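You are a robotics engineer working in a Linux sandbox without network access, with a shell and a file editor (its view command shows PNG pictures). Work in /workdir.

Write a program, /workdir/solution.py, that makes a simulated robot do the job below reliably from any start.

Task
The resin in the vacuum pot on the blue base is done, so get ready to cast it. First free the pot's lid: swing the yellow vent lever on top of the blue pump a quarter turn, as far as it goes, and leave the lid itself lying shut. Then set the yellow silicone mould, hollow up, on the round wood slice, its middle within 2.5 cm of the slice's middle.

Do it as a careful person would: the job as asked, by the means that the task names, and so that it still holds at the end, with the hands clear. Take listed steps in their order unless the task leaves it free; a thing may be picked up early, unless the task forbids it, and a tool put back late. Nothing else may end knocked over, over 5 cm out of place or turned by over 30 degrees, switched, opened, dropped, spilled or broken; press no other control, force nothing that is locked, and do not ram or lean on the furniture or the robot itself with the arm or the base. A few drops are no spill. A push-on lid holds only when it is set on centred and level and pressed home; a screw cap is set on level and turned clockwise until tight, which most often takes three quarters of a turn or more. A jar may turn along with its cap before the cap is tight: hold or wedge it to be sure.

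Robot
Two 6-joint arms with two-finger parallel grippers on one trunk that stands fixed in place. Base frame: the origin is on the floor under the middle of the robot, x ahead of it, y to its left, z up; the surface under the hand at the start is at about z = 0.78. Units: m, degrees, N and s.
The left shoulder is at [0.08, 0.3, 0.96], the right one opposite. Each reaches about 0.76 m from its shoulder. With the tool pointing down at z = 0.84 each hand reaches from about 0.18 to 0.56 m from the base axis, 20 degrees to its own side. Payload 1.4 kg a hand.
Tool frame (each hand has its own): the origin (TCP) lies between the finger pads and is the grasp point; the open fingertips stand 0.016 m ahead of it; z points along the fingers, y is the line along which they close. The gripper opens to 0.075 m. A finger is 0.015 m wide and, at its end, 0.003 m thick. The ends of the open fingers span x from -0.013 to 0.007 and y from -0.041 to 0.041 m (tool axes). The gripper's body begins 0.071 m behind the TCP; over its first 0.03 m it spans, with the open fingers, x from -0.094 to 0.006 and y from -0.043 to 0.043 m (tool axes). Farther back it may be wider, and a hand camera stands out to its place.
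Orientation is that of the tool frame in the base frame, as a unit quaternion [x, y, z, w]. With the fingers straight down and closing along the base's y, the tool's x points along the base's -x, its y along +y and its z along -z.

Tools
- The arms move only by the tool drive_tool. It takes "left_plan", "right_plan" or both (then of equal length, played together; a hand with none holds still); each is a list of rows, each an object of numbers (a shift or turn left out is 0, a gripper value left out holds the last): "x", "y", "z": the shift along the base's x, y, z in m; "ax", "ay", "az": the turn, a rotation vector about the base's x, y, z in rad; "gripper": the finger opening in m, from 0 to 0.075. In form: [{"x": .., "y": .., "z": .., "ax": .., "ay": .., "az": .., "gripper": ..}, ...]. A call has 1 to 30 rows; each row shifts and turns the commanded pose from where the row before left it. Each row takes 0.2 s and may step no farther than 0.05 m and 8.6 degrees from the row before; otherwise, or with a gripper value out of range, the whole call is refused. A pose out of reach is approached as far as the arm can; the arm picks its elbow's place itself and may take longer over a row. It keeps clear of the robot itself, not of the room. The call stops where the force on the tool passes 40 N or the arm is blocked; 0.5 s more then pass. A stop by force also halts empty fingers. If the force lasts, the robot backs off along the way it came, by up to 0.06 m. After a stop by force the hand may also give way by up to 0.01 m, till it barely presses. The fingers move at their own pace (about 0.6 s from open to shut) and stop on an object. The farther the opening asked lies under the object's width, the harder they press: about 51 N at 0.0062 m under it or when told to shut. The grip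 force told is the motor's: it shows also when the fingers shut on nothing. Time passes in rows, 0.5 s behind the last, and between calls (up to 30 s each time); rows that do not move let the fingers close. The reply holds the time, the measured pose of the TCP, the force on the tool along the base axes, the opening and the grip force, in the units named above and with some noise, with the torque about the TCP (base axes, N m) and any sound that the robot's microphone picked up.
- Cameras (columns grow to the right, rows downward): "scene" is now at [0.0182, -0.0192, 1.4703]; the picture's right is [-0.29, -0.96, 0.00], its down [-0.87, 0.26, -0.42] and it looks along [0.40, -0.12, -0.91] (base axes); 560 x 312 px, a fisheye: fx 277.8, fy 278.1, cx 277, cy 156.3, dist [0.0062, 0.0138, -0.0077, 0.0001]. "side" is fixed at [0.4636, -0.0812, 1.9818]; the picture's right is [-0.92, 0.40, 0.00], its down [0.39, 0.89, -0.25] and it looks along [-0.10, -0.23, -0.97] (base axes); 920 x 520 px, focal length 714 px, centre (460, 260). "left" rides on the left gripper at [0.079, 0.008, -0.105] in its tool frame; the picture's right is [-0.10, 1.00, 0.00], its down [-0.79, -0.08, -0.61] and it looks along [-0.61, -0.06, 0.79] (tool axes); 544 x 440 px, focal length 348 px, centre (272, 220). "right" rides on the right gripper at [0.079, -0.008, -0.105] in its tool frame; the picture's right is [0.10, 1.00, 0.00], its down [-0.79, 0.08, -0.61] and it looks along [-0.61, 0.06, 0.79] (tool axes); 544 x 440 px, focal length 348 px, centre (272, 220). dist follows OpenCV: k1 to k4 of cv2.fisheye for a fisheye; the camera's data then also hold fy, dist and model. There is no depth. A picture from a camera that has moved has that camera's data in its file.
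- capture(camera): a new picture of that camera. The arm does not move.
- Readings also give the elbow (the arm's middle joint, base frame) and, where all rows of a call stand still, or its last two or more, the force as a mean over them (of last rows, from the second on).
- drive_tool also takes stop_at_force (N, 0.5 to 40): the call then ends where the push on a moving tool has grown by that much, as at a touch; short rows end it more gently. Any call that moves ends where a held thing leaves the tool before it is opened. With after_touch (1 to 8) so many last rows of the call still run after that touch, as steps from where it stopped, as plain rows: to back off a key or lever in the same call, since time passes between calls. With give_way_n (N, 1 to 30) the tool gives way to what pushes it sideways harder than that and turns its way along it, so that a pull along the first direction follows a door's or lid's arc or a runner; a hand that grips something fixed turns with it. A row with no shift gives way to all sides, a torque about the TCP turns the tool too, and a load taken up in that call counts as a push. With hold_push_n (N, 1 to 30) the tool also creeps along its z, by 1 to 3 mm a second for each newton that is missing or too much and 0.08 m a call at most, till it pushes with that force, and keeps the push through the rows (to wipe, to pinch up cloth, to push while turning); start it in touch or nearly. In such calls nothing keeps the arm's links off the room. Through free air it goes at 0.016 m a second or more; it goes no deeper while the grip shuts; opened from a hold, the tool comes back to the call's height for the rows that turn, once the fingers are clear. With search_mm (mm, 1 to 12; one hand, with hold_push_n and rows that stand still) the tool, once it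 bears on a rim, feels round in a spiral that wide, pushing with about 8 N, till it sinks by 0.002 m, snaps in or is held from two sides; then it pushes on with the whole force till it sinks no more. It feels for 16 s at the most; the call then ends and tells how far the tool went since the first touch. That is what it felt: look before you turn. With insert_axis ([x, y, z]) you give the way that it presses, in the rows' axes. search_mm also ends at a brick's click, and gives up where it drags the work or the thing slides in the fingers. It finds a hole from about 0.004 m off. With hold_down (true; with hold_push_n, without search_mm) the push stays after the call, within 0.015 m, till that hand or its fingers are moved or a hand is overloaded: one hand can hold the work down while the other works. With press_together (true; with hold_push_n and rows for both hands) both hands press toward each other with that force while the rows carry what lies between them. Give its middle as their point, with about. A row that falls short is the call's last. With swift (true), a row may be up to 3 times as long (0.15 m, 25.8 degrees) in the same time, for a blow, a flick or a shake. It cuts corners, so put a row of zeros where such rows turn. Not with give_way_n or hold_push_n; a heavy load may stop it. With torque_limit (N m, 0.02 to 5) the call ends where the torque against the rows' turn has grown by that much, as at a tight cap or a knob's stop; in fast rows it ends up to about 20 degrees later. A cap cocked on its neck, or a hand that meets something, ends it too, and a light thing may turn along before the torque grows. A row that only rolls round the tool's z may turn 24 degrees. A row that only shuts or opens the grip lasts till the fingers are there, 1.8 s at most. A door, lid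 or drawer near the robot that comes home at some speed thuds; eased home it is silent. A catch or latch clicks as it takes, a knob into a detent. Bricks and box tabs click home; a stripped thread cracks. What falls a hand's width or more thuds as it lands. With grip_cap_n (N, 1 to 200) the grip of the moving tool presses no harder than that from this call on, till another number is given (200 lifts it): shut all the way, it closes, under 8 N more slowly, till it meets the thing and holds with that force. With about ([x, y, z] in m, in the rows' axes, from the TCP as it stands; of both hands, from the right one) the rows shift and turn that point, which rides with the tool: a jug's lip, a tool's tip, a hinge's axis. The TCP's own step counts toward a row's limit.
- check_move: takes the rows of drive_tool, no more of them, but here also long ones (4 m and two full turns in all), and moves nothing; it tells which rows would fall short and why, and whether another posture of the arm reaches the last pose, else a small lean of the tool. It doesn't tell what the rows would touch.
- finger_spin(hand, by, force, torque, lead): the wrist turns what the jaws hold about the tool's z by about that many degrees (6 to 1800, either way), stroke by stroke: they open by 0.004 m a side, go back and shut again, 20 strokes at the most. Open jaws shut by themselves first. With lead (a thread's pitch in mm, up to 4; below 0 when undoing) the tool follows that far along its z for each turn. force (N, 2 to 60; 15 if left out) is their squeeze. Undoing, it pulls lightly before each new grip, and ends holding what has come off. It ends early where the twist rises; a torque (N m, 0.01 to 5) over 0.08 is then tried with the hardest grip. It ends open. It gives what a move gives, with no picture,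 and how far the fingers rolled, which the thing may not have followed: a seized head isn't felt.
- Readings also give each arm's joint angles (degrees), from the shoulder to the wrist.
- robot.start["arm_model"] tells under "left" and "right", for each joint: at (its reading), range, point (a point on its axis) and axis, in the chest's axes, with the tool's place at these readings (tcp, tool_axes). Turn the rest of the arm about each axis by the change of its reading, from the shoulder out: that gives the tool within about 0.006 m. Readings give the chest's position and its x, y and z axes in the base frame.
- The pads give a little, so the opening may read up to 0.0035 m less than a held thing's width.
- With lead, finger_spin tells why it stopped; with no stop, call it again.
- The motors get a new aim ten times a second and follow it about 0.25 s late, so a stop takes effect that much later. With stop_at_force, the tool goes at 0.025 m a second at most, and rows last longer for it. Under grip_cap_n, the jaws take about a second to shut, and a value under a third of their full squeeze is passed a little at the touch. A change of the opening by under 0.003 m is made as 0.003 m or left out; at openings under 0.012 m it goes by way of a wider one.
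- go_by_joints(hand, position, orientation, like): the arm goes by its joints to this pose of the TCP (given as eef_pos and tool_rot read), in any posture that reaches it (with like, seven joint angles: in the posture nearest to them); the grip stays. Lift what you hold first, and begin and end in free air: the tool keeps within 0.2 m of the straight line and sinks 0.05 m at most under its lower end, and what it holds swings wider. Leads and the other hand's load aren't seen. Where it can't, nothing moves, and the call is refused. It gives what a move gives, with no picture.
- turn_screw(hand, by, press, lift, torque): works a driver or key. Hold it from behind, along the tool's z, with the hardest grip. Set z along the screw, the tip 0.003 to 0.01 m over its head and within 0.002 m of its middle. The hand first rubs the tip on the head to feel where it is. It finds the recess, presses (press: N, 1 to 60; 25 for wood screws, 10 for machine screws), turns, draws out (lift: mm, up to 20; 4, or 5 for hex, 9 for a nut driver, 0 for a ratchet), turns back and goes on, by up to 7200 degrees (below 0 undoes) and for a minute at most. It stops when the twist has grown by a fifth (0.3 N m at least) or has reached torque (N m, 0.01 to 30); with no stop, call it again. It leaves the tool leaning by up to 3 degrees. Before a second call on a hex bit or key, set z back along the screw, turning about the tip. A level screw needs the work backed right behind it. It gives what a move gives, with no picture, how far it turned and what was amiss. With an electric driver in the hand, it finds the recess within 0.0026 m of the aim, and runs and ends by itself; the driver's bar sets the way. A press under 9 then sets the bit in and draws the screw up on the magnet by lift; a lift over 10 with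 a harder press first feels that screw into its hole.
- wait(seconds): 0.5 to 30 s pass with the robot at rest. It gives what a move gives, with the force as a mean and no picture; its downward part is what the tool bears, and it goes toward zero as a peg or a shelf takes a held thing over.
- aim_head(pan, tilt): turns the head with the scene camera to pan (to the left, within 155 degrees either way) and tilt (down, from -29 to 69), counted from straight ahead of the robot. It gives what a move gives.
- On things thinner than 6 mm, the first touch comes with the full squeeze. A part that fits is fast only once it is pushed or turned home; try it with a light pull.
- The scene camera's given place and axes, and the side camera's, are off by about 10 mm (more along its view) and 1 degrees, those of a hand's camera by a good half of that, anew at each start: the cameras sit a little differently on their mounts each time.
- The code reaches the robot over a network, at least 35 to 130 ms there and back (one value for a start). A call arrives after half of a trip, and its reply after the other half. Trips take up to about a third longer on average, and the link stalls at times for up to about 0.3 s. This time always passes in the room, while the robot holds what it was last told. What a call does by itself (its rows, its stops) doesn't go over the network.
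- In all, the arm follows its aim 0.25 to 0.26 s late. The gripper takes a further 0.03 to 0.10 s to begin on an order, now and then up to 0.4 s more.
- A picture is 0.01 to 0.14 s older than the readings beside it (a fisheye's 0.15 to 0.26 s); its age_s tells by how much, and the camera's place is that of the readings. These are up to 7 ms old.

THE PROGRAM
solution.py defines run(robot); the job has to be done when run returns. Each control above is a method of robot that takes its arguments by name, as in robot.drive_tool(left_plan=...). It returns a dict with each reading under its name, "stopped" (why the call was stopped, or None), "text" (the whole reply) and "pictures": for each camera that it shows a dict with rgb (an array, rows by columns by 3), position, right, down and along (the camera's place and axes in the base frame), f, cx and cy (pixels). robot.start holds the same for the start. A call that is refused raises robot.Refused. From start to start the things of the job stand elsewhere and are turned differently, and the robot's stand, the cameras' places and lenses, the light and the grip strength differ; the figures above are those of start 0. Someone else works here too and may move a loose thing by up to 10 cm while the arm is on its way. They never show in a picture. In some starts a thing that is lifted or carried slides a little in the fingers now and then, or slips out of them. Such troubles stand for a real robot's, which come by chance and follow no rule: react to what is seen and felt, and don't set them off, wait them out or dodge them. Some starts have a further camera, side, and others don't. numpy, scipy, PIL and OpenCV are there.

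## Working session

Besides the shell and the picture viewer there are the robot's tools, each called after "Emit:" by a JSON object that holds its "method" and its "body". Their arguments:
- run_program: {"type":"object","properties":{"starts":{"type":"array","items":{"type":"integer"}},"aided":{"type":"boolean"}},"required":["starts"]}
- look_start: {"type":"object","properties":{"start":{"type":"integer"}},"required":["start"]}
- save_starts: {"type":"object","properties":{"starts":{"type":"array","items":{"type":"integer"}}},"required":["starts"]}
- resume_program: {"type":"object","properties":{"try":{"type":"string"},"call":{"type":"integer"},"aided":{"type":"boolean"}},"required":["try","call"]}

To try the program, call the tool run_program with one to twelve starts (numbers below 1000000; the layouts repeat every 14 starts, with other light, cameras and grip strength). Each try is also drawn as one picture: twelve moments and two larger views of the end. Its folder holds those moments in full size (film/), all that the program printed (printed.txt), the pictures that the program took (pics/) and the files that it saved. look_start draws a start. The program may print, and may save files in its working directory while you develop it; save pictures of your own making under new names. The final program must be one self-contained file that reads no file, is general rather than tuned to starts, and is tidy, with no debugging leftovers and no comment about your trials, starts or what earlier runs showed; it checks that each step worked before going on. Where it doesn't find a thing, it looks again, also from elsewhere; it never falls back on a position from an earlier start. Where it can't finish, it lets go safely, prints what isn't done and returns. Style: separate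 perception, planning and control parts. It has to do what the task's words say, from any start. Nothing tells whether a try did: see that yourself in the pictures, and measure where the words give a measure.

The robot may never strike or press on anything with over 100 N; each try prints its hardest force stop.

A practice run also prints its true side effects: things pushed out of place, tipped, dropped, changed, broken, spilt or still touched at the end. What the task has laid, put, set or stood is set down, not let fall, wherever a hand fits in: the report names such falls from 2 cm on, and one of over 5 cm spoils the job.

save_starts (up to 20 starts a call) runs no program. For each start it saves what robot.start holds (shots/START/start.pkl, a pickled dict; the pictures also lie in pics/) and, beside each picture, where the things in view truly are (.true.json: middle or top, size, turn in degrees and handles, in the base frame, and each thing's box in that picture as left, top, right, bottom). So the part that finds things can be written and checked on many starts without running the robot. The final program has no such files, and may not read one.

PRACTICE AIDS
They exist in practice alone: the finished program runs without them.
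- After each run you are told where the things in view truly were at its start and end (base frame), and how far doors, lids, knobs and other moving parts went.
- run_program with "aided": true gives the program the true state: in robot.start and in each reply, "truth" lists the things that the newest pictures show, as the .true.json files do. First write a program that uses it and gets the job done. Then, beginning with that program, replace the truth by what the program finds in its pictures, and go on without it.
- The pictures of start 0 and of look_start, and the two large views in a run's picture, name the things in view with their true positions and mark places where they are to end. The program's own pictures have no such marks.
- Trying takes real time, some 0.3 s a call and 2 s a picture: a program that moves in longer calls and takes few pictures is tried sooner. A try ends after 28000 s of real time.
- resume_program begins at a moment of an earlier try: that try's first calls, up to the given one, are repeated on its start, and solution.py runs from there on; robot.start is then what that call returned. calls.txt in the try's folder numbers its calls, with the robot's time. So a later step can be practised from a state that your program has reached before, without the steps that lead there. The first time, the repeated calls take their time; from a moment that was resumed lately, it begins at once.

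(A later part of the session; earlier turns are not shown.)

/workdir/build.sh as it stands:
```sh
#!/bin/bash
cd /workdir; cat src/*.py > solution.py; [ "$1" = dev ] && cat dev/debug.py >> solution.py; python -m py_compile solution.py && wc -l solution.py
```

```bash
cd /workdir && cat src/31_job.py dev/debug.py dev/rs.py
```

```text
class Job:
    """The two steps, each tried until it is seen to have worked."""
    HEAD_VIEWS = ((0, 55), (-45, 50), (45, 50), (0, 69), (-90, 50), (90, 50))
    WORK_AREA = (np.array([0.3, 0.0, TABLE_Z]), 0.7)
    CENTRED = 0.016

    def __init__(self, robot):
        self.robot = robot
        self.arms = {side: Arm(robot, side) for side in ("left", "right")}
        self.models = {side: arm.model for side, arm in self.arms.items()}
        self.chest = Pose(np.array(robot.start["chest position"]), np.array(robot.start["chest axes"]).T)
        self.pump = None
        self.last_pusher = None
        self.last_seen = None

    # Looking from afar

    def head_picture(self, pan, tilt):
        self.robot.aim_head(pan=float(pan), tilt=float(tilt))
        self.robot.wait(seconds=0.5)
        return Picture(self.robot.capture(camera="scene")["pictures"]["scene"])

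    def far_pictures(self):
        """Pictures of the room from all sides; at last with the arms drawn out of the way."""
        for arms_aside in (False, True):
            if arms_aside:
                for side, bearing in (("left", 75), ("right", -75)):
                    self.arms[side].travel(tucked(self.models[side], bearing))
            for pan, tilt in self.HEAD_VIEWS:
                yield self.head_picture(pan, tilt)
            if "side" in self.robot.start["pictures"]:
                yield Picture(self.robot.capture(camera="side")["pictures"]["side"])

    def search(self, name, find):
        found = first(map(find, self.far_pictures()))
        if found is None:
            raise Setback(f"{name} could not be found")
        return found

    def rest(self, arm):
        arm.travel(tucked(arm.model, azimuth(arm.home.p - arm.model.base)))

    # Step one: the lever

    def see_pump(self, arm, guess):
        """The pump and the lever's angle as the hand's camera shows them from the viewpoint."""
        for _ in range(2):
            found = fit_pump_close(arm.look(), arm.pose(PUSH_TIP), guess, LEVER_ANGLES, 0.025)
            if found is not None:
                return found
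        raise Setback("the hand's camera does not show the pump clearly")

    def line_up(self, arm, push, seen, angle):
        """Bring the finger in beside the lever's back, a little low, and return the pump's pose as found on the way.

        Close views show little of the pump, so each is fitted from what was `seen` at the viewpoint.
        """
        def aim(back):
            return push.aim(pump, angle, STAND_OFF, back).shifted(-0.006 * UP * (back == 0))

        def off(goal):
            return np.linalg.norm((goal.pose(PUSH_TIP) - arm.pose(PUSH_TIP)) * [1, 1, 0.5])

        pump = upright(seen, arm.pose(PUSH_TIP))
        for back, tolerance in ((0.05, 0.02), (0.025, 0.006), (0.0, 0.003)):
            for _ in range(3):
                arm.move([aim(back)], SLOW if back > 0.03 else GENTLE)
                arm.settle(PUSH_TIP, max(0.002, tolerance / 2))
                found = fit_pump_close(arm.look(), arm.pose(PUSH_TIP), seen, [angle], 0.008)
                if found is not None:
                    pump = upright(found[0], arm.pose(PUSH_TIP))
                if off(arm.model.within_reach(aim(back))) < tolerance:
                    break
        if off(aim(0)) > OVERLAP:
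            raise Setback("the finger does not get to the lever")
        return pump

    def push_lever(self, arm, push, pump, angle):
        """Push the lever round in short steps, since the hand dips where the stretched arm turns back."""
        for reached, gap in push.stroke(angle):
            arm.move([push.aim(pump, reached, gap)], GENTLE)
            arm.settle(PUSH_TIP, np.array([0.004, 0.004, 0.005]), 0.015)
            caught_under = gap < 0 and arm.miss(PUSH_TIP)[2] > 0.014
            if caught_under:
                break
        arm.bias *= UP
        arm.move([push.aim(pump, reached, STAND_OFF)], GENTLE)

    def swing_lever(self):
        self.pump = self.search("the pump", lambda picture: first(find_pump(picture, angle) for angle in LEVER_ANGLES))
        fresh = {side: model for side, model in self.models.items() if side != self.last_pusher}
        push = plan_push(fresh, self.pump) or plan_push(self.models, self.pump)
        viewpoint = push and push.viewpoint(self.models[push.side], self.pump)
        if viewpoint is None:
            raise Setback("the lever is out of reach")
        arm, self.last_pusher = self.arms[push.side], push.side
        try:
            arm.travel(viewpoint)
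            seen, before = self.pump, -np.inf
            for _ in range(4):
                seen, angle = self.see_pump(arm, seen)
                at_stop = before > LEVER_TRAVEL - 8 and abs(angle - before) < 1.5
                if angle > LEVER_TRAVEL - 2.5 or at_stop:
                    return
                before = angle
                push = plan_push({arm.side: arm.model}, upright(seen, arm.pose(PUSH_TIP))) or push
                try:
                    self.push_lever(arm, push, self.line_up(arm, push, seen, angle), angle)
                finally:
                    arm.move([arm.aim.shifted(-0.06 * heading(arm.aim.yaw))], SLOW)
                    arm.bias = np.zeros(3)
                    arm.move([viewpoint], SLOW * 1.5)
            raise Setback("the lever does not go all the way")
        finally:
            self.rest(arm)

    # Step two: the mould

    def obstacles(self, side):
        other = next(arm for arm in self.arms.values() if arm.side != side)
        return [(self.chest, CHEST_BOX), (self.pump, BODY_BOX), (self.pump, POT_BOX), (self.pump, PLINTH_BOX),
                (other.pose, (HAND.min(axis=0) - [0.03, 0.03, 0.15], HAND.max(axis=0) + 0.03))]

    def survey(self):
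        """The mould's and the slice's poses, both from one distant picture."""
        def find_both(picture):
            mould = find_mould(picture, *self.WORK_AREA)
            disc = mould and find_slice(picture, *self.WORK_AREA, mould)
            if disc is None:
                return None
            disc, raised = resting(picture, disc, TABLE_Z), resting(picture, mould, TABLE_Z + SLICE_HEIGHT)
            return (raised if offset(raised, disc) < SLICE_RADIUS else resting(picture, mould, TABLE_Z)), disc

        return self.search("the mould and the slice", find_both)

    def see_mould(self, arm, near):
        for _ in range(2):
            picture = arm.look()
            mould = find_mould(picture, near, 0.16)
            if mould is not None:
                return picture, mould
        raise Setback("the hand's camera does not show the mould")

    def pick(self, arm, pick, mould):
        """Come down round the mould, correcting by the hand's camera, and take it."""
        def aim(height):
            yaw = pick.yaw + wrap(mould.yaw - pick.yaw, 180)
            return Aim.putting(GRASP_TIP, mould.p + height * UP, yaw, pick.pitch)

        obstacles = self.obstacles(arm.side)
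        least = min(comfort(arm.model, pick, obstacles) - 0.6, 0)
        arm.travel(aim(HOVER))
        height = HOVER
        for _ in range(10):
            picture, seen = self.see_mould(arm, mould.p)
            tip = arm.pose(GRASP_TIP)
            mould = upright(seen, tip)
            along, across, above = np.abs(mould.inverse()(tip))
            askew = abs(wrap(mould.yaw - arm.aim.yaw, 180))
            if height == 0 and along < 0.01 and across < 0.006 and above < 0.004 and askew < 10:
                arm.grip(0.0)
                if not 0.04 < arm.gap < 0.068:
                    raise Setback("the fingers did not take the mould")
                return
            if height == HOVER and not shows_hollow(picture, seen):
                raise Setback("the mould does not lie hollow up")
            if comfort(arm.model, aim(0), obstacles) < least:
                raise Setback("the mould lies where this hand cannot take it")
            lined_up = height < HOVER and along < 0.01 and across < (0.004 if height else 0.006) and askew < 10
            if height == 0 and not lined_up:
                arm.move([arm.aim.shifted(ABOVE * UP)], SLOW)
            height = 0.0 if lined_up else ABOVE
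            arm.move([aim(height)], GENTLE if lined_up else SLOW)
            arm.settle(GRASP_TIP, 0.002, 0.008 if lined_up else 0.03)
        raise Setback("the fingers do not get round the mould")

    def look_past_mould(self, arm, held, top):
        """The tool point under the held mould's middle, and the middle of the slice's face if it shows."""
        picture, mould = self.see_mould(arm, arm.pose(held))
        held = arm.pose.inverse()(mould.p)
        if np.linalg.norm(held - GRASP_TIP) > 0.04 or arm.gap < 0.04:
            raise Setback("the mould has slipped from the fingers")
        disc = find_slice(picture, top - SLICE_HEIGHT * UP, 0.16, mould)
        return held, disc and upright(disc, mould.p).p + SLICE_HEIGHT * UP

    def look_from_aside(self, arm, held, top):
        """Take the mould out of the camera's way to find the slice."""
        for aim in side_steps(arm.model, arm.aim, self.obstacles(arm.side)):
            arm.move([aim], SLOW)
            arm.settle(held, 0.003)
            seen = self.look_past_mould(arm, held, top)[1]
            if seen is not None:
                return seen
        raise Setback("the slice is not where it was")

    def carry(self, arm, top):
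        """Carry the mould low to over the slice, which the hand's camera finds there.

        Returns the tool point under the mould's middle and the middle of the slice's face.
        """
        held, sighted = GRASP_TIP, False
        for _ in range(6):
            goal, merit = plan_put(arm.model, held, top + CARRY * UP, arm.aim, self.obstacles(arm.side))
            if merit < LEAST_COMFORT:
                raise Setback("the slice lies where this hand cannot reach it")
            arm.move(line(arm.model, arm.aim, goal), SLOW)
            arm.settle(held, 0.003)
            held, seen = self.look_past_mould(arm, held, top)
            if seen is not None:
                top = seen
            elif not sighted:
                top = self.look_from_aside(arm, held, top)
            sighted = True
            if np.linalg.norm((top - arm.pose(held))[:2]) < 0.006:
                return held, top
        raise Setback("the mould could not be lined up with the slice")

    def put(self, arm, disc, lift):
        """Lift the mould by `lift`, set it on the slice, or else back where it was taken."""
        taken = arm.aim
        try:
            arm.move([taken.shifted((lift + CARRY) * UP)], GENTLE)
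            arm.settle(GRASP_TIP, 0.004)
            held, top = self.carry(arm, np.r_[disc.p[:2], taken.pose(GRASP_TIP)[2] + lift])
        except Setback:
            arm.wait(1.5)
            if arm.gap > 0.04:
                arm.move(line(arm.model, arm.aim, taken.shifted((lift + CARRY) * UP)) + [taken], SLOW)
            raise
        arm.move([Aim.putting(held, top, arm.aim.yaw, arm.aim.pitch)], GENTLE)
        arm.settle(held, 0.003, 0.006)
        return top

    def let_go(self, arm):
        if arm.gap < OPEN - 0.003:
            arm.grip(OPEN)
        arm.move([arm.aim.shifted(0.06 * UP)], SLOW)

    def inspect(self, arm, top):
        """The mould and the slice as the hand's camera shows them from above."""
        picture, mould = self.see_mould(arm, top)
        if not shows_hollow(picture, mould):
            raise Setback("the mould does not lie hollow up")
        disc = find_slice(picture, top - SLICE_HEIGHT * UP, 0.16, mould)
        return disc and (upright(mould, mould.p), upright(disc, mould.p))

    def set_mould(self):
        (mould, disc), self.last_seen = self.last_seen or self.survey(), None
        if offset(mould, disc) < self.CENTRED:
            return
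        obstacles = {side: self.obstacles(side) for side in self.arms}
        plan = plan_pick(self.models, mould, disc.p + SLICE_HEIGHT * UP, obstacles)
        if plan is None:
            raise Setback("no hand reaches both the mould and the slice")
        arm = self.arms[plan[0]]
        try:
            try:
                self.pick(arm, plan[1], mould)
                top = self.put(arm, disc, 0.0 if offset(mould, disc) < SLICE_RADIUS else SLICE_HEIGHT)
            finally:
                self.let_go(arm)
            self.last_seen = self.inspect(arm, top)
        finally:
            self.rest(arm)
        if self.last_seen is None or offset(*self.last_seen) > self.CENTRED:
            raise Setback("the mould is not seen to lie centred on the slice")


def offset(one, other):
    return np.linalg.norm((one.p - other.p)[:2])


def attempt(step, tries):
    """Whether a step worked within so many tries."""
    for _ in range(tries):
        try:
            step()
            return True
        except Setback as setback:
            print(f"Setback: {setback}.")
    return False


def run(robot):
    job = Job(robot)
    if not attempt(job.swing_lever, 4):
        print("Not done: the vent lever is not at its stop, and the mould is not on the slice.")
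    elif not attempt(job.set_mould, 7):
        print("Not done: the pot is vented, but the mould is not seen to lie centred on the slice.")
    else:
        print("Done: the pot is vented and the mould lies on the slice.")

# ---- development logging ----
import builtins, traceback
np.set_printoptions(precision=1, suppress=True, linewidth=170)
_LOG = open('log.txt', 'w'); _N = [0]; _T = {}; _SAVE = []
def log(*a): builtins.print(f'[{_N[0]}]', *a, file=_LOG, flush=True)
def print(*a): builtins.print(*a); log('PRINT', *a)
class _Spy:
    def __init__(s, r): s._r = r; s.start = r.start; s.Refused = r.Refused; s.note(r.start)
    def note(s, r):
        for t in r.get('truth', []) or []: _T[t['name']] = t
    def __getattr__(s, name):
        f = getattr(s._r, name)
        def g(*a, **k):
            r = f(*a, **k); _N[0] += 1; s.note(r); _T['clock'] = r.get('clock', _T.get('clock'))
            for sd in ('left', 'right'):
                if sd + '_ft_force' in r: _T[sd] = np.array(r[sd + '_ft_force']); _T[sd + 'q'] = np.array(r[sd + '_joint angles'])
            if r.get('stopped'): log('STOP', r['stopped'])
            if name == 'drive_tool' and ('short' in r['text'] or 'sound' in r['text'] or 'heard' in r['text']): log('TEXT', [l for l in r['text'].split('\n') if 'short' in l or 'sound' in l or 'heard' in l])
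            return r
        return g
def _fmt(r):
    if isinstance(r, Pose): return f'{r.p * 1000} yaw {r.yaw:.1f} up {np.degrees(r.R[:2, 2])}'
    if isinstance(r, tuple): return ' ; '.join(map(_fmt, r))
    if isinstance(r, Aim): return f'Aim {r.p * 1000} {r.yaw:.0f} {r.pitch:.0f}'
    return f'{r:.3f}' if isinstance(r, float) else str(r)
def _watch(name, keep=False):
    f = globals()[name]
    def g(*a, **k):
        if keep:
            import pickle
            p = a[0]; _SAVE.append((_N[0], name, p.pose.p, p.pose.R, p.doubt, np.packbits(p.hidden), [(x.p, x.R) if isinstance(x, Pose) else x for x in a[1:]], dict(_T))); pickle.dump(_SAVE, open('calls.pkl', 'wb'))
        r = f(*a, **k); log(name, _fmt(r)); return r
    globals()[name] = g
for _n in ('find_pump', 'fit_pump_close', 'find_mould', 'find_slice', 'shows_hollow'): _watch(_n, True)
for _n in ('plan_push', 'plan_pick'): _watch(_n)
def _method(cls, name, after):
    f = getattr(cls, name)
    def g(s, *a, **k):
        r = f(s, *a, **k); after(s, a, r); return r
    setattr(cls, name, g)
def _tr():
    m = _T.get('yellow silicone mould', {}); v = _T.get('vent valve', {})
    return f"t={_T.get('clock')} lever {v.get('now')} mould {m.get('centre')} {m.get('yaw')} tilt {m.get('tilt')}"
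_method(Arm, 'settle', lambda s, a, r: log('  settled miss', s.miss(a[0]) * 1000, 'bias', s.bias * 1000, 'F', _T.get(s.side), 'lever', _T.get('vent valve', {}).get('now')))
_method(Arm, 'grip', lambda s, a, r: log('  grip', a, s.gap, 'F', _T.get(s.side)))
_method(Arm, 'move', lambda s, a, r: len(a[0]) > 8 and log('  moved', len(a[0]), 'miss', s.miss(np.zeros(3)) * 1000, 'F', _T.get(s.side), _tr()))
_method(Arm, 'look', lambda s, a, r: log('look', s.side, 'tip', s.pose([0, 0, 0.016]) * 1000, f'q{s.tool_quality:.2f}', _tr()))
_method(Job, 'line_up', lambda s, a, r: log('  tip in pump', r.inverse()(a[0].pose(PUSH_TIP)) * 1000))
_method(Job, 'see_mould', lambda s, a, r: log('  tip in mould', upright(r[1], a[0].pose(GRASP_TIP)).inverse()(a[0].pose(GRASP_TIP)) * 1000))
def _joints(s, a, r):
    q = _T[s.side + 'q'][ArmModel.MOVING]; c, slack, _ = s.model.solve(s.command)
    log('    J', s.side, 'q', q, 'e', q - c, f'slack {slack * 1000:.0f}', 'miss', s.miss(PUSH_TIP) * 1000, 'bias', s.bias * 1000, 'lev', _T.get('vent valve', {}).get('now'))
_method(Arm, 'move', _joints)
_run = run
def run(robot):
    try: _run(_Spy(robot))
    except Exception: log(traceback.format_exc()); raise
    log('END', _tr())
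"""Compact summary of run logs."""
import sys,re,numpy as np
for run in sys.argv[1:]:
    L=open(f'{run}/log.txt').read().split('\n')
    num=lambda s:np.array([float(x) for x in re.findall(r'-?\d+\.?\d*',s)])
    ev=[];stroke=[];lever=True;F=0
    for l in L:
        if 'plan_pick' in l: lever=False; ev.append('PICK'+l.split(']')[-1])
        m=re.search(r'settled miss \[(.*?)\] bias \[(.*?)\] F \[(.*?)\] lever (\S+)',l)
        if m:
            F=max(F,np.linalg.norm(num(m[3])))
            if lever and m[4]!='None' and 0<float(m[4])<90: stroke.append(num(m[1]))
        if 'fit_pump_close' in l: ev.append('p-' if 'None' in l else 'p'+l.split(';')[-1].strip().split('.')[0])
        if 'find_pump' in l: ev.append('P-' if 'None' in l else 'P')
        if 'find_mould' in l: ev.append('m-' if 'None' in l else 'm')
        if 'find_slice' in l: ev.append('s-' if 'None' in l else 's')
        if 'grip (' in l: ev.append('G'+l.split(')')[1].split()[0])
        if 'STOP' in l or 'TEXT' in l or 'Setback' in l or 'Traceback' in l or 'Not done' in l: ev.append('<'+l[:130]+'>')
    S=np.array(stroke) if stroke else np.zeros((1,3))
    print(run.split('/')[-1],f'F{F:.0f} dz{S[:,2].min():.0f}..{S[:,2].max():.0f} dxy{np.linalg.norm(S[:,:2],axis=1).max():.0f}',*ev)
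```

```bash
cd /workdir && ./build.sh dev && tail -5 solution.py
```

```text
1255 solution.py
_run = run
def run(robot):
    try: _run(_Spy(robot))
    except Exception: log(traceback.format_exc()); raise
    log('END', _tr())
```

Emit:
{"method": "run_program", "body": {"starts": [44,45,46,47,48,49,50,51,52,53,54,55], "aided": true}}

```text
start 44: the program ran to its end; ended at 117 s after 90 calls; force stops 0; side effects: none; picture: runs/019_start44/film.png
truly, at the start (base frame, m): vent valve middle [0.534, -0.598, 0.959], turned to 0.0 degrees (shut 0.0, open 90.0); yellow silicone mould middle [0.299, -0.016, 0.788], turned 121.0 degrees; large wood slice face top [0.363, -0.168, 0.794], turned -155.0 degrees; rusty nail middle [0.122, -0.73, 0.785], turned -118.0 degrees; rusty nail middle [0.166, -0.778, 0.785], turned -90.0 degrees; kitchen scale tare button middle [0.238, -0.457, 0.799], slid to -0.0 (shut 0.0, open 0.002); dry piece of bark middle [0.137, -0.827, 0.786], turned -135.0 degrees; compass middle [0.044, -0.799, 0.79], turned -118.0 degrees; kitchen scale middle [0.338, -0.475, 0.789], turned -133.0 degrees; wooden stirring stick middle [0.309, -0.914, 0.784], turned -49.0 degrees; wooden stirring stick middle [0.296, -0.928, 0.784], turned -44.0 degrees; vacuum pump switch middle [0.5, -0.54, 0.838], turned to -14.0 degrees (shut -14.0, open 14.0); wooden stirring stick middle [0.282, -0.941, 0.784], turned -39.0 degrees; foam brush middle [0.025, -0.95, 0.79], turned -166.0 degrees; resin-coated bark middle [-0.068, -0.896, 0.787], turned -135.0 degrees; dry piece of bark middle [0.223, -1.001, 0.787], turned -121.0 degrees
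truly, at the end (base frame, m): vent valve middle [0.534, -0.573, 0.959], turned to 90.0 degrees (shut 0.0, open 90.0); yellow silicone mould middle [0.362, -0.17, 0.802], turned 121.0 degrees; large wood slice face top [0.363, -0.168, 0.794], turned -155.0 degrees; kitchen scale tare button middle [0.238, -0.457, 0.799], slid to -0.0 (shut 0.0, open 0.002); rusty nail middle [0.122, -0.73, 0.785], turned -118.0 degrees; big rusty nail middle [0.052, -0.733, 0.786], turned -142.0 degrees; kitchen scale middle [0.338, -0.475, 0.789], turned -133.0 degrees; rusty nail middle [0.166, -0.778, 0.785], turned -90.0 degrees; rusty nail middle [0.031, -0.759, 0.785], turned -11.0 degrees; big rusty nail middle [0.003, -0.752, 0.786], turned 79.0 degrees; rusty nail middle [0.034, -0.789, 0.785], turned -162.0 degrees; compass needle middle [0.042, -0.798, 0.792], turned to 0.0 degrees (shut 0.0, open 360.0); compass middle [0.044, -0.799, 0.79], turned -118.0 degrees; dry piece of bark middle [0.137, -0.827, 0.786], turned -135.0 degrees; vacuum pump switch middle [0.5, -0.54, 0.838], turned to -14.0 degrees (shut -14.0, open 14.0); work lamp arm middle [0.262, -0.917, 1.198], turned to 0.0 degrees (shut 0.0, open -75.0)
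truly, parts that move: vent valve turns from 0 (shut) to 90 (open) degrees: 0 at the start, 0 to 90 on the way, 90 at the end; kitchen scale tare button slides from 0 (shut) to 2 (open) mm: -0 at the start, -0 to -0 on the way, -0 at the end; vacuum pump switch turns from -14 (shut) to 14 (open) degrees: -14 at the start, -14 to -14 on the way, -14 at the end; degasser lid turns from 0 (shut) to 100 (open) degrees: -0 at the start, -0 to -0 on the way, -0 at the end; work lamp arm turns from 0 (shut) to -75 (open) degrees: 0 at the start, 0 to 0 on the way, 0 at the end; work lamp switch turns from -14 (shut) to 14 (open) degrees: 14 at the start, 14 to 14 on the way, 14 at the end; vacuum gauge needle turns from 0 (shut) to 275 (open) degrees: -0 at the start, -0 to -0 on the way, -0 at the end; compass needle turns from 0 (shut) to 360 (open) degrees: 0 at the start, 0 to 0 on the way, 0 at the end
Done: the pot is vented and the mould lies on the slice.

start 45: the program ran to its end; ended at 121 s after 97 calls; force stops 0; side effects: none; picture: runs/019_start45/film.png
truly, at the start (base frame, m): vent valve middle [0.75, 0.005, 0.959], turned to 0.0 degrees (shut 0.0, open 90.0); yellow silicone mould middle [0.23, 0.075, 0.788], turned 70.0 degrees; large wood slice face top [0.247, 0.209, 0.794], turned -96.0 degrees; kitchen scale tare button middle [0.441, -0.152, 0.799], slid to -0.0 (shut 0.0, open 0.002); big rusty nail middle [0.506, -0.432, 0.786], turned -97.0 degrees; rusty nail middle [0.553, -0.38, 0.785], turned -73.0 degrees; rough wood slice middle [0.247, 0.209, 0.787], turned -46.0 degrees; rusty nail middle [0.508, -0.465, 0.785], turned 34.0 degrees; big rusty nail middle [0.484, -0.479, 0.786], turned 124.0 degrees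; rusty nail middle [0.532, -0.484, 0.785], turned -117.0 degrees; rusty nail middle [0.618, -0.383, 0.785], turned -45.0 degrees; compass middle [0.546, -0.484, 0.79], turned -73.0 degrees; kitchen scale middle [0.525, -0.094, 0.789], turned -88.0 degrees; dry piece of bark middle [0.631, -0.438, 0.786], turned -90.0 degrees; resin-coated bark middle [0.536, -0.632, 0.787], turned -90.0 degrees; foam brush middle [0.639, -0.604, 0.79], turned -121.0 degrees
truly, at the end (base frame, m): vent valve middle [0.733, 0.022, 0.959], turned to 90.0 degrees (shut 0.0, open 90.0); yellow silicone mould middle [0.248, 0.21, 0.802], turned 141.0 degrees; large wood slice face top [0.247, 0.209, 0.794], turned -96.0 degrees; rough wood slice middle [0.247, 0.209, 0.787], turned -46.0 degrees; kitchen scale tare button middle [0.441, -0.152, 0.799], slid to -0.0 (shut 0.0, open 0.002); big rusty nail middle [0.506, -0.432, 0.786], turned -97.0 degrees; rusty nail middle [0.553, -0.38, 0.785], turned -73.0 degrees; big rusty nail middle [0.484, -0.479, 0.786], turned 124.0 degrees; rusty nail middle [0.508, -0.465, 0.785], turned 34.0 degrees; rusty nail middle [0.532, -0.484, 0.785], turned -117.0 degrees; compass needle middle [0.544, -0.485, 0.792], turned to 0.0 degrees (shut 0.0, open 360.0); compass middle [0.546, -0.484, 0.79], turned -73.0 degrees; kitchen scale middle [0.525, -0.094, 0.789], turned -88.0 degrees; rusty nail middle [0.618, -0.383, 0.785], turned -45.0 degrees; dry piece of bark middle [0.631, -0.438, 0.786], turned -90.0 degrees; resin-coated bark middle [0.536, -0.632, 0.787], turned -90.0 degrees
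truly, parts that move: vent valve turns from 0 (shut) to 90 (open) degrees: 0 at the start, 0 to 90 on the way, 90 at the end; kitchen scale tare button slides from 0 (shut) to 2 (open) mm: -0 at the start, -0 to -0 on the way, -0 at the end; vacuum pump switch turns from -14 (shut) to 14 (open) degrees: -14 at the start, -14 to -14 on the way, -14 at the end; degasser lid turns from 0 (shut) to 100 (open) degrees: -0 at the start, -0 to -0 on the way, -0 at the end; work lamp arm turns from 0 (shut) to -75 (open) degrees: 0 at the start, 0 to 0 on the way, 0 at the end; vacuum gauge needle turns from 0 (shut) to 275 (open) degrees: -0 at the start, -0 to -0 on the way, -0 at the end; compass needle turns from 0 (shut) to 360 (open) degrees: 0 at the start, 0 to 0 on the way, 0 at the end
Done: the pot is vented and the mould lies on the slice.

start 46: the program ran to its end; ended at 120 s after 100 calls; force stops 0; side effects: none; picture: runs/019_start46/film.png
truly, at the start (base frame, m): vent valve middle [0.75, 0.005, 0.959], turned to 0.0 degrees (shut 0.0, open 90.0); yellow silicone mould middle [0.333, 0.123, 0.788], turned 78.0 degrees; large wood slice face top [0.527, 0.14, 0.794], turned -140.0 degrees; big rusty nail middle [0.506, -0.432, 0.786], turned -97.0 degrees; rusty nail middle [0.553, -0.38, 0.785], turned -73.0 degrees; rusty nail middle [0.508, -0.465, 0.785], turned 34.0 degrees; big rusty nail middle [0.484, -0.479, 0.786], turned 124.0 degrees; rough wood slice middle [0.527, 0.14, 0.787], turned -90.0 degrees; kitchen scale tare button middle [0.608, -0.218, 0.799], slid to -0.0 (shut 0.0, open 0.002); rusty nail middle [0.532, -0.484, 0.785], turned -117.0 degrees; rusty nail middle [0.618, -0.383, 0.785], turned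 -45.0 degrees; compass needle middle [0.544, -0.485, 0.792], turned to 0.0 degrees (shut 0.0, open 360.0); compass middle [0.546, -0.484, 0.79], turned -73.0 degrees; dry piece of bark middle [0.631, -0.438, 0.786], turned -90.0 degrees; kitchen scale middle [0.692, -0.16, 0.789], turned -88.0 degrees; resin-coated bark middle [0.536, -0.632, 0.787], turned -90.0 degrees
truly, at the end (base frame, m): vent valve middle [0.733, 0.022, 0.959], turned to 90.0 degrees (shut 0.0, open 90.0); yellow silicone mould middle [0.527, 0.14, 0.802], turned 79.0 degrees; large wood slice face top [0.527, 0.14, 0.794], turned -140.0 degrees; big rusty nail middle [0.506, -0.432, 0.786], turned -97.0 degrees; rusty nail middle [0.553, -0.38, 0.785], turned -73.0 degrees; big rusty nail middle [0.484, -0.479, 0.786], turned 124.0 degrees; rusty nail middle [0.508, -0.465, 0.785], turned 34.0 degrees; rough wood slice middle [0.527, 0.14, 0.787], turned -90.0 degrees; rusty nail middle [0.532, -0.484, 0.785], turned -117.0 degrees; compass needle middle [0.544, -0.485, 0.792], turned to 0.0 degrees (shut 0.0, open 360.0); kitchen scale tare button middle [0.608, -0.218, 0.799], slid to -0.0 (shut 0.0, open 0.002); compass middle [0.546, -0.484, 0.79], turned -73.0 degrees; rusty nail middle [0.618, -0.383, 0.785], turned -45.0 degrees; dry piece of bark middle [0.631, -0.438, 0.786], turned -90.0 degrees; kitchen scale middle [0.692, -0.16, 0.789], turned -88.0 degrees; resin-coated bark middle [0.536, -0.632, 0.787], turned -90.0 degrees
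truly, parts that move: vent valve turns from 0 (shut) to 90 (open) degrees: 0 at the start, 0 to 90 on the way, 90 at the end; kitchen scale tare button slides from 0 (shut) to 2 (open) mm: -0 at the start, -0 to -0 on the way, -0 at the end; compass needle turns from 0 (shut) to 360 (open) degrees: 0 at the start, 0 to 0 on the way, 0 at the end; vacuum pump switch turns from -14 (shut) to 14 (open) degrees: -14 at the start, -14 to -14 on the way, -14 at the end; degasser lid turns from 0 (shut) to 100 (open) degrees: -0 at the start, -0 to -0 on the way, -0 at the end; work lamp arm turns from 0 (shut) to -75 (open) degrees: 0 at the start, 0 to 0 on the way, 0 at the end; vacuum gauge needle turns from 0 (shut) to 275 (open) degrees: -0 at the start, -0 to -0 on the way, -0 at the end; work lamp switch turns from -14 (shut) to 14 (open) degrees: 14 at the start, 14 to 14 on the way, 14 at the end
Done: the pot is vented and the mould lies on the slice.

start 47: the program ran to its end; ended at 121 s after 95 calls; force stops 0; side effects: none; picture: runs/019_start47/film.png
truly, at the start (base frame, m): vent valve middle [0.75, 0.005, 0.959], turned to 0.0 degrees (shut 0.0, open 90.0); yellow silicone mould middle [0.323, 0.018, 0.788], turned -161.0 degrees; large wood slice face top [0.393, 0.15, 0.794], turned 127.0 degrees; rough wood slice middle [0.393, 0.15, 0.787], turned 177.0 degrees; kitchen scale tare button middle [0.538, -0.218, 0.799], slid to -0.0 (shut 0.0, open 0.002); big rusty nail middle [0.506, -0.432, 0.786], turned -97.0 degrees; rusty nail middle [0.553, -0.38, 0.785], turned -73.0 degrees; rusty nail middle [0.508, -0.465, 0.785], turned 34.0 degrees; big rusty nail middle [0.484, -0.479, 0.786], turned 124.0 degrees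; rusty nail middle [0.532, -0.484, 0.785], turned -117.0 degrees; compass needle middle [0.544, -0.485, 0.792], turned to 0.0 degrees (shut 0.0, open 360.0); compass middle [0.546, -0.484, 0.79], turned -73.0 degrees; rusty nail middle [0.618, -0.383, 0.785], turned -45.0 degrees; kitchen scale middle [0.622, -0.16, 0.789], turned -88.0 degrees; dry piece of bark middle [0.631, -0.438, 0.786], turned -90.0 degrees; resin-coated bark middle [0.536, -0.632, 0.787], turned -90.0 degrees
truly, at the end (base frame, m): vent valve middle [0.733, 0.022, 0.959], turned to 90.0 degrees (shut 0.0, open 90.0); yellow silicone mould middle [0.395, 0.151, 0.802], turned -158.0 degrees; large wood slice face top [0.393, 0.15, 0.794], turned 127.0 degrees; rough wood slice middle [0.393, 0.15, 0.787], turned 177.0 degrees; kitchen scale tare button middle [0.538, -0.218, 0.799], slid to -0.0 (shut 0.0, open 0.002); big rusty nail middle [0.506, -0.432, 0.786], turned -97.0 degrees; rusty nail middle [0.553, -0.38, 0.785], turned -73.0 degrees; big rusty nail middle [0.484, -0.479, 0.786], turned 124.0 degrees; rusty nail middle [0.508, -0.465, 0.785], turned 34.0 degrees; rusty nail middle [0.532, -0.484, 0.785], turned -117.0 degrees; compass needle middle [0.544, -0.485, 0.792], turned to 0.0 degrees (shut 0.0, open 360.0); compass middle [0.546, -0.484, 0.79], turned -73.0 degrees; rusty nail middle [0.618, -0.383, 0.785], turned -45.0 degrees; kitchen scale middle [0.622, -0.16, 0.789], turned -88.0 degrees; dry piece of bark middle [0.631, -0.438, 0.786], turned -90.0 degrees; resin-coated bark middle [0.536, -0.632, 0.787], turned -90.0 degrees
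truly, parts that move: vent valve turns from 0 (shut) to 90 (open) degrees: 0 at the start, 0 to 90 on the way, 90 at the end; kitchen scale tare button slides from 0 (shut) to 2 (open) mm: -0 at the start, -0 to -0 on the way, -0 at the end; compass needle turns from 0 (shut) to 360 (open) degrees: 0 at the start, 0 to 0 on the way, 0 at the end; vacuum pump switch turns from -14 (shut) to 14 (open) degrees: -14 at the start, -14 to -14 on the way, -14 at the end; degasser lid turns from 0 (shut) to 100 (open) degrees: -0 at the start, -0 to -0 on the way, -0 at the end; work lamp arm turns from 0 (shut) to -75 (open) degrees: 0 at the start, 0 to 0 on the way, 0 at the end; vacuum gauge needle turns from 0 (shut) to 275 (open) degrees: -0 at the start, -0 to -0 on the way, -0 at the end; work lamp switch turns from -14 (shut) to 14 (open) degrees: 14 at the start, 14 to 14 on the way, 14 at the end
Done: the pot is vented and the mould lies on the slice.

start 48: the program ran to its end; ended at 119 s after 94 calls; force stops 0; side effects: none; picture: runs/019_start48/film.png
truly, at the start (base frame, m): vent valve middle [0.75, 0.005, 0.959], turned to 0.0 degrees (shut 0.0, open 90.0); yellow silicone mould middle [0.261, 0.126, 0.788], turned 102.0 degrees; large wood slice face top [0.391, 0.081, 0.794], turned 141.0 degrees; kitchen scale tare button middle [0.441, -0.164, 0.799], slid to -0.0 (shut 0.0, open 0.002); big rusty nail middle [0.506, -0.432, 0.786], turned -97.0 degrees; rusty nail middle [0.553, -0.38, 0.785], turned -73.0 degrees; rusty nail middle [0.508, -0.465, 0.785], turned 34.0 degrees; big rusty nail middle [0.484, -0.479, 0.786], turned 124.0 degrees; rough wood slice middle [0.391, 0.081, 0.787], turned -169.0 degrees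; rusty nail middle [0.532, -0.484, 0.785], turned -117.0 degrees; compass needle middle [0.544, -0.485, 0.792], turned to 0.0 degrees (shut 0.0, open 360.0); compass middle [0.546, -0.484, 0.79], turned -73.0 degrees; rusty nail middle [0.618, -0.383, 0.785], turned -45.0 degrees; kitchen scale middle [0.525, -0.106, 0.789], turned -88.0 degrees; dry piece of bark middle [0.631, -0.438, 0.786], turned -90.0 degrees; resin-wet nail middle [0.515, -0.631, 0.792], turned 91.0 degrees
truly, at the end (base frame, m): vent valve middle [0.733, 0.022, 0.959], turned to 90.0 degrees (shut 0.0, open 90.0); yellow silicone mould middle [0.393, 0.082, 0.802], turned 162.0 degrees; large wood slice face top [0.391, 0.081, 0.794], turned 141.0 degrees; kitchen scale tare button middle [0.441, -0.164, 0.799], slid to -0.0 (shut 0.0, open 0.002); big rusty nail middle [0.506, -0.432, 0.786], turned -97.0 degrees; rough wood slice middle [0.391, 0.081, 0.787], turned -169.0 degrees; rusty nail middle [0.553, -0.38, 0.785], turned -73.0 degrees; big rusty nail middle [0.484, -0.479, 0.786], turned 124.0 degrees; rusty nail middle [0.508, -0.465, 0.785], turned 34.0 degrees; kitchen scale middle [0.525, -0.106, 0.789], turned -88.0 degrees; rusty nail middle [0.532, -0.484, 0.785], turned -117.0 degrees; compass needle middle [0.544, -0.485, 0.792], turned to 0.0 degrees (shut 0.0, open 360.0); compass middle [0.546, -0.484, 0.79], turned -73.0 degrees; rusty nail middle [0.618, -0.383, 0.785], turned -45.0 degrees; dry piece of bark middle [0.631, -0.438, 0.786], turned -90.0 degrees; resin-coated bark middle [0.536, -0.632, 0.787], turned -90.0 degrees
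truly, parts that move: vent valve turns from 0 (shut) to 90 (open) degrees: 0 at the start, 0 to 90 on the way, 90 at the end; kitchen scale tare button slides from 0 (shut) to 2 (open) mm: -0 at the start, -0 to -0 on the way, -0 at the end; compass needle turns from 0 (shut) to 360 (open) degrees: 0 at the start, 0 to 0 on the way, 0 at the end; degasser lid turns from 0 (shut) to 100 (open) degrees: -0 at the start, -0 to -0 on the way, -0 at the end; work lamp arm turns from 0 (shut) to -75 (open) degrees: 0 at the start, 0 to 0 on the way, 0 at the end; vacuum gauge needle turns from 0 (shut) to 275 (open) degrees: -0 at the start, -0 to -0 on the way, -0 at the end; work lamp switch turns from -14 (shut) to 14 (open) degrees: 14 at the start, 14 to 14 on the way, 14 at the end
Done: the pot is vented and the mould lies on the slice.

start 49: the program ran to its end; ended at 422 s after 351 calls; force stops 6, the hardest at 46 N; side effects: none; picture: runs/019_start49/film.png
truly, at the start (base frame, m): vent valve middle [0.569, -0.562, 0.959], turned to 0.0 degrees (shut 0.0, open 90.0); yellow silicone mould middle [0.255, -0.141, 0.788], turned -124.0 degrees; large wood slice face top [0.42, -0.194, 0.794], turned -50.0 degrees; rusty nail middle [0.157, -0.695, 0.785], turned -118.0 degrees; kitchen scale tare button middle [0.245, -0.553, 0.799], slid to -0.0 (shut 0.0, open 0.002); rusty nail middle [0.202, -0.742, 0.785], turned -90.0 degrees; dry piece of bark middle [0.172, -0.792, 0.786], turned -135.0 degrees; kitchen scale middle [0.345, -0.571, 0.789], turned -133.0 degrees; compass middle [0.08, -0.764, 0.79], turned -118.0 degrees; wooden stirring stick middle [0.344, -0.879, 0.784], turned -49.0 degrees; foam brush middle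 [0.06, -0.915, 0.79], turned -166.0 degrees; wooden stirring stick middle [0.331, -0.892, 0.784], turned -44.0 degrees; wooden stirring stick middle [0.317, -0.906, 0.784], turned -39.0 degrees; resin-coated bark middle [-0.033, -0.861, 0.787], turned -135.0 degrees; dry piece of bark middle [0.258, -0.965, 0.787], turned -121.0 degrees; wooden stirring stick middle [-0.086, -0.928, 0.784], turned -147.0 degrees
truly, at the end (base frame, m): vent valve middle [0.569, -0.538, 0.959], turned to 90.0 degrees (shut 0.0, open 90.0); yellow silicone mould middle [0.42, -0.196, 0.802], turned -164.0 degrees; large wood slice face top [0.415, -0.193, 0.794], turned -51.0 degrees; kitchen scale tare button middle [0.245, -0.553, 0.799], slid to -0.0 (shut 0.0, open 0.002); rusty nail middle [0.157, -0.695, 0.785], turned -118.0 degrees; big rusty nail middle [0.088, -0.698, 0.786], turned -142.0 degrees; kitchen scale middle [0.345, -0.571, 0.789], turned -133.0 degrees; rusty nail middle [0.202, -0.742, 0.785], turned -90.0 degrees; rusty nail middle [0.066, -0.723, 0.785], turned -11.0 degrees; big rusty nail middle [0.039, -0.717, 0.786], turned 79.0 degrees; rusty nail middle [0.07, -0.754, 0.785], turned -162.0 degrees; compass needle middle [0.078, -0.763, 0.792], turned to 0.0 degrees (shut 0.0, open 360.0); compass middle [0.08, -0.764, 0.79], turned -118.0 degrees; dry piece of bark middle [0.172, -0.792, 0.786], turned -135.0 degrees; work lamp arm middle [0.297, -0.882, 1.198], turned to 0.0 degrees (shut 0.0, open -75.0); foam brush middle [0.06, -0.915, 0.79], turned -166.0 degrees
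truly, parts that move: vent valve turns from 0 (shut) to 90 (open) degrees: 0 at the start, 0 to 90 on the way, 90 at the end; kitchen scale tare button slides from 0 (shut) to 2 (open) mm: -0 at the start, -0 to -0 on the way, -0 at the end; degasser lid turns from 0 (shut) to 100 (open) degrees: -0 at the start, -0 to -0 on the way, -0 at the end; work lamp arm turns from 0 (shut) to -75 (open) degrees: 0 at the start, 0 to 0 on the way, 0 at the end; work lamp switch turns from -14 (shut) to 14 (open) degrees: 14 at the start, 14 to 14 on the way, 14 at the end; vacuum gauge needle turns from 0 (shut) to 275 (open) degrees: -0 at the start, -0 to -0 on the way, -0 at the end; vacuum pump switch turns from -14 (shut) to 14 (open) degrees: -14 at the start, -14 to -14 on the way, -14 at the end; compass needle turns from 0 (shut) to 360 (open) degrees: 0 at the start, 0 to 0 on the way, 0 at the end
Setback: the right arm was stopped: stopped in row 1 (right hand): the force on the tool passed its limit at 41 N (the readings are from after the stop); the commanded pose is now the measured one.
Setback: the right arm was stopped: stopped in row 1 (right hand): the force on the tool passed its limit at 43 N (the readings are from after the stop); the commanded pose is now the measured one.
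Setback: the right arm was stopped: stopped in row 1 (right hand): the force on the tool passed its limit at 44 N (the readings are from after the stop); the commanded pose is now the measured one.
Setback: the right arm was stopped: stopped in row 1 (right hand): the force on the tool passed its limit at 42 N (the readings are from after the stop); the commanded pose is now the measured one.
Setback: the right arm was stopped: stopped in row 1 (right hand): the force on the tool passed its limit at 46 N (the readings are from after the stop); the commanded pose is now the measured one.
Setback: the right arm was stopped: stopped in row 1 (right hand): the force on the tool passed its limit at 44 N (the readings are from after the stop); the commanded pose is now the measured one.
Done: the pot is vented and the mould lies on the slice.

start 50: the program ran to its end; ended at 107 s after 86 calls; force stops 0; side effects: none; picture: runs/019_start50/film.png
truly, at the start (base frame, m): vent valve middle [0.75, 0.005, 0.959], turned to 0.0 degrees (shut 0.0, open 90.0); yellow silicone mould middle [0.362, 0.184, 0.788], turned -111.0 degrees; large wood slice face top [0.548, 0.14, 0.794], turned -140.0 degrees; big rusty nail middle [0.506, -0.432, 0.786], turned -97.0 degrees; rusty nail middle [0.553, -0.38, 0.785], turned -73.0 degrees; rusty nail middle [0.508, -0.465, 0.785], turned 34.0 degrees; big rusty nail middle [0.484, -0.479, 0.786], turned 124.0 degrees; rough wood slice middle [0.548, 0.14, 0.787], turned -90.0 degrees; rusty nail middle [0.532, -0.484, 0.785], turned -117.0 degrees; rusty nail middle [0.618, -0.383, 0.785], turned -45.0 degrees; compass needle middle [0.544, -0.485, 0.792], turned to 0.0 degrees (shut 0.0, open 360.0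); compass middle [0.546, -0.484, 0.79], turned -73.0 degrees; kitchen scale tare button middle [0.629, -0.218, 0.799], slid to -0.0 (shut 0.0, open 0.002); kitchen scale middle [0.713, -0.16, 0.789], turned -88.0 degrees; resin-coated bark middle [0.536, -0.632, 0.787], turned -90.0 degrees; foam brush middle [0.639, -0.604, 0.79], turned -121.0 degrees
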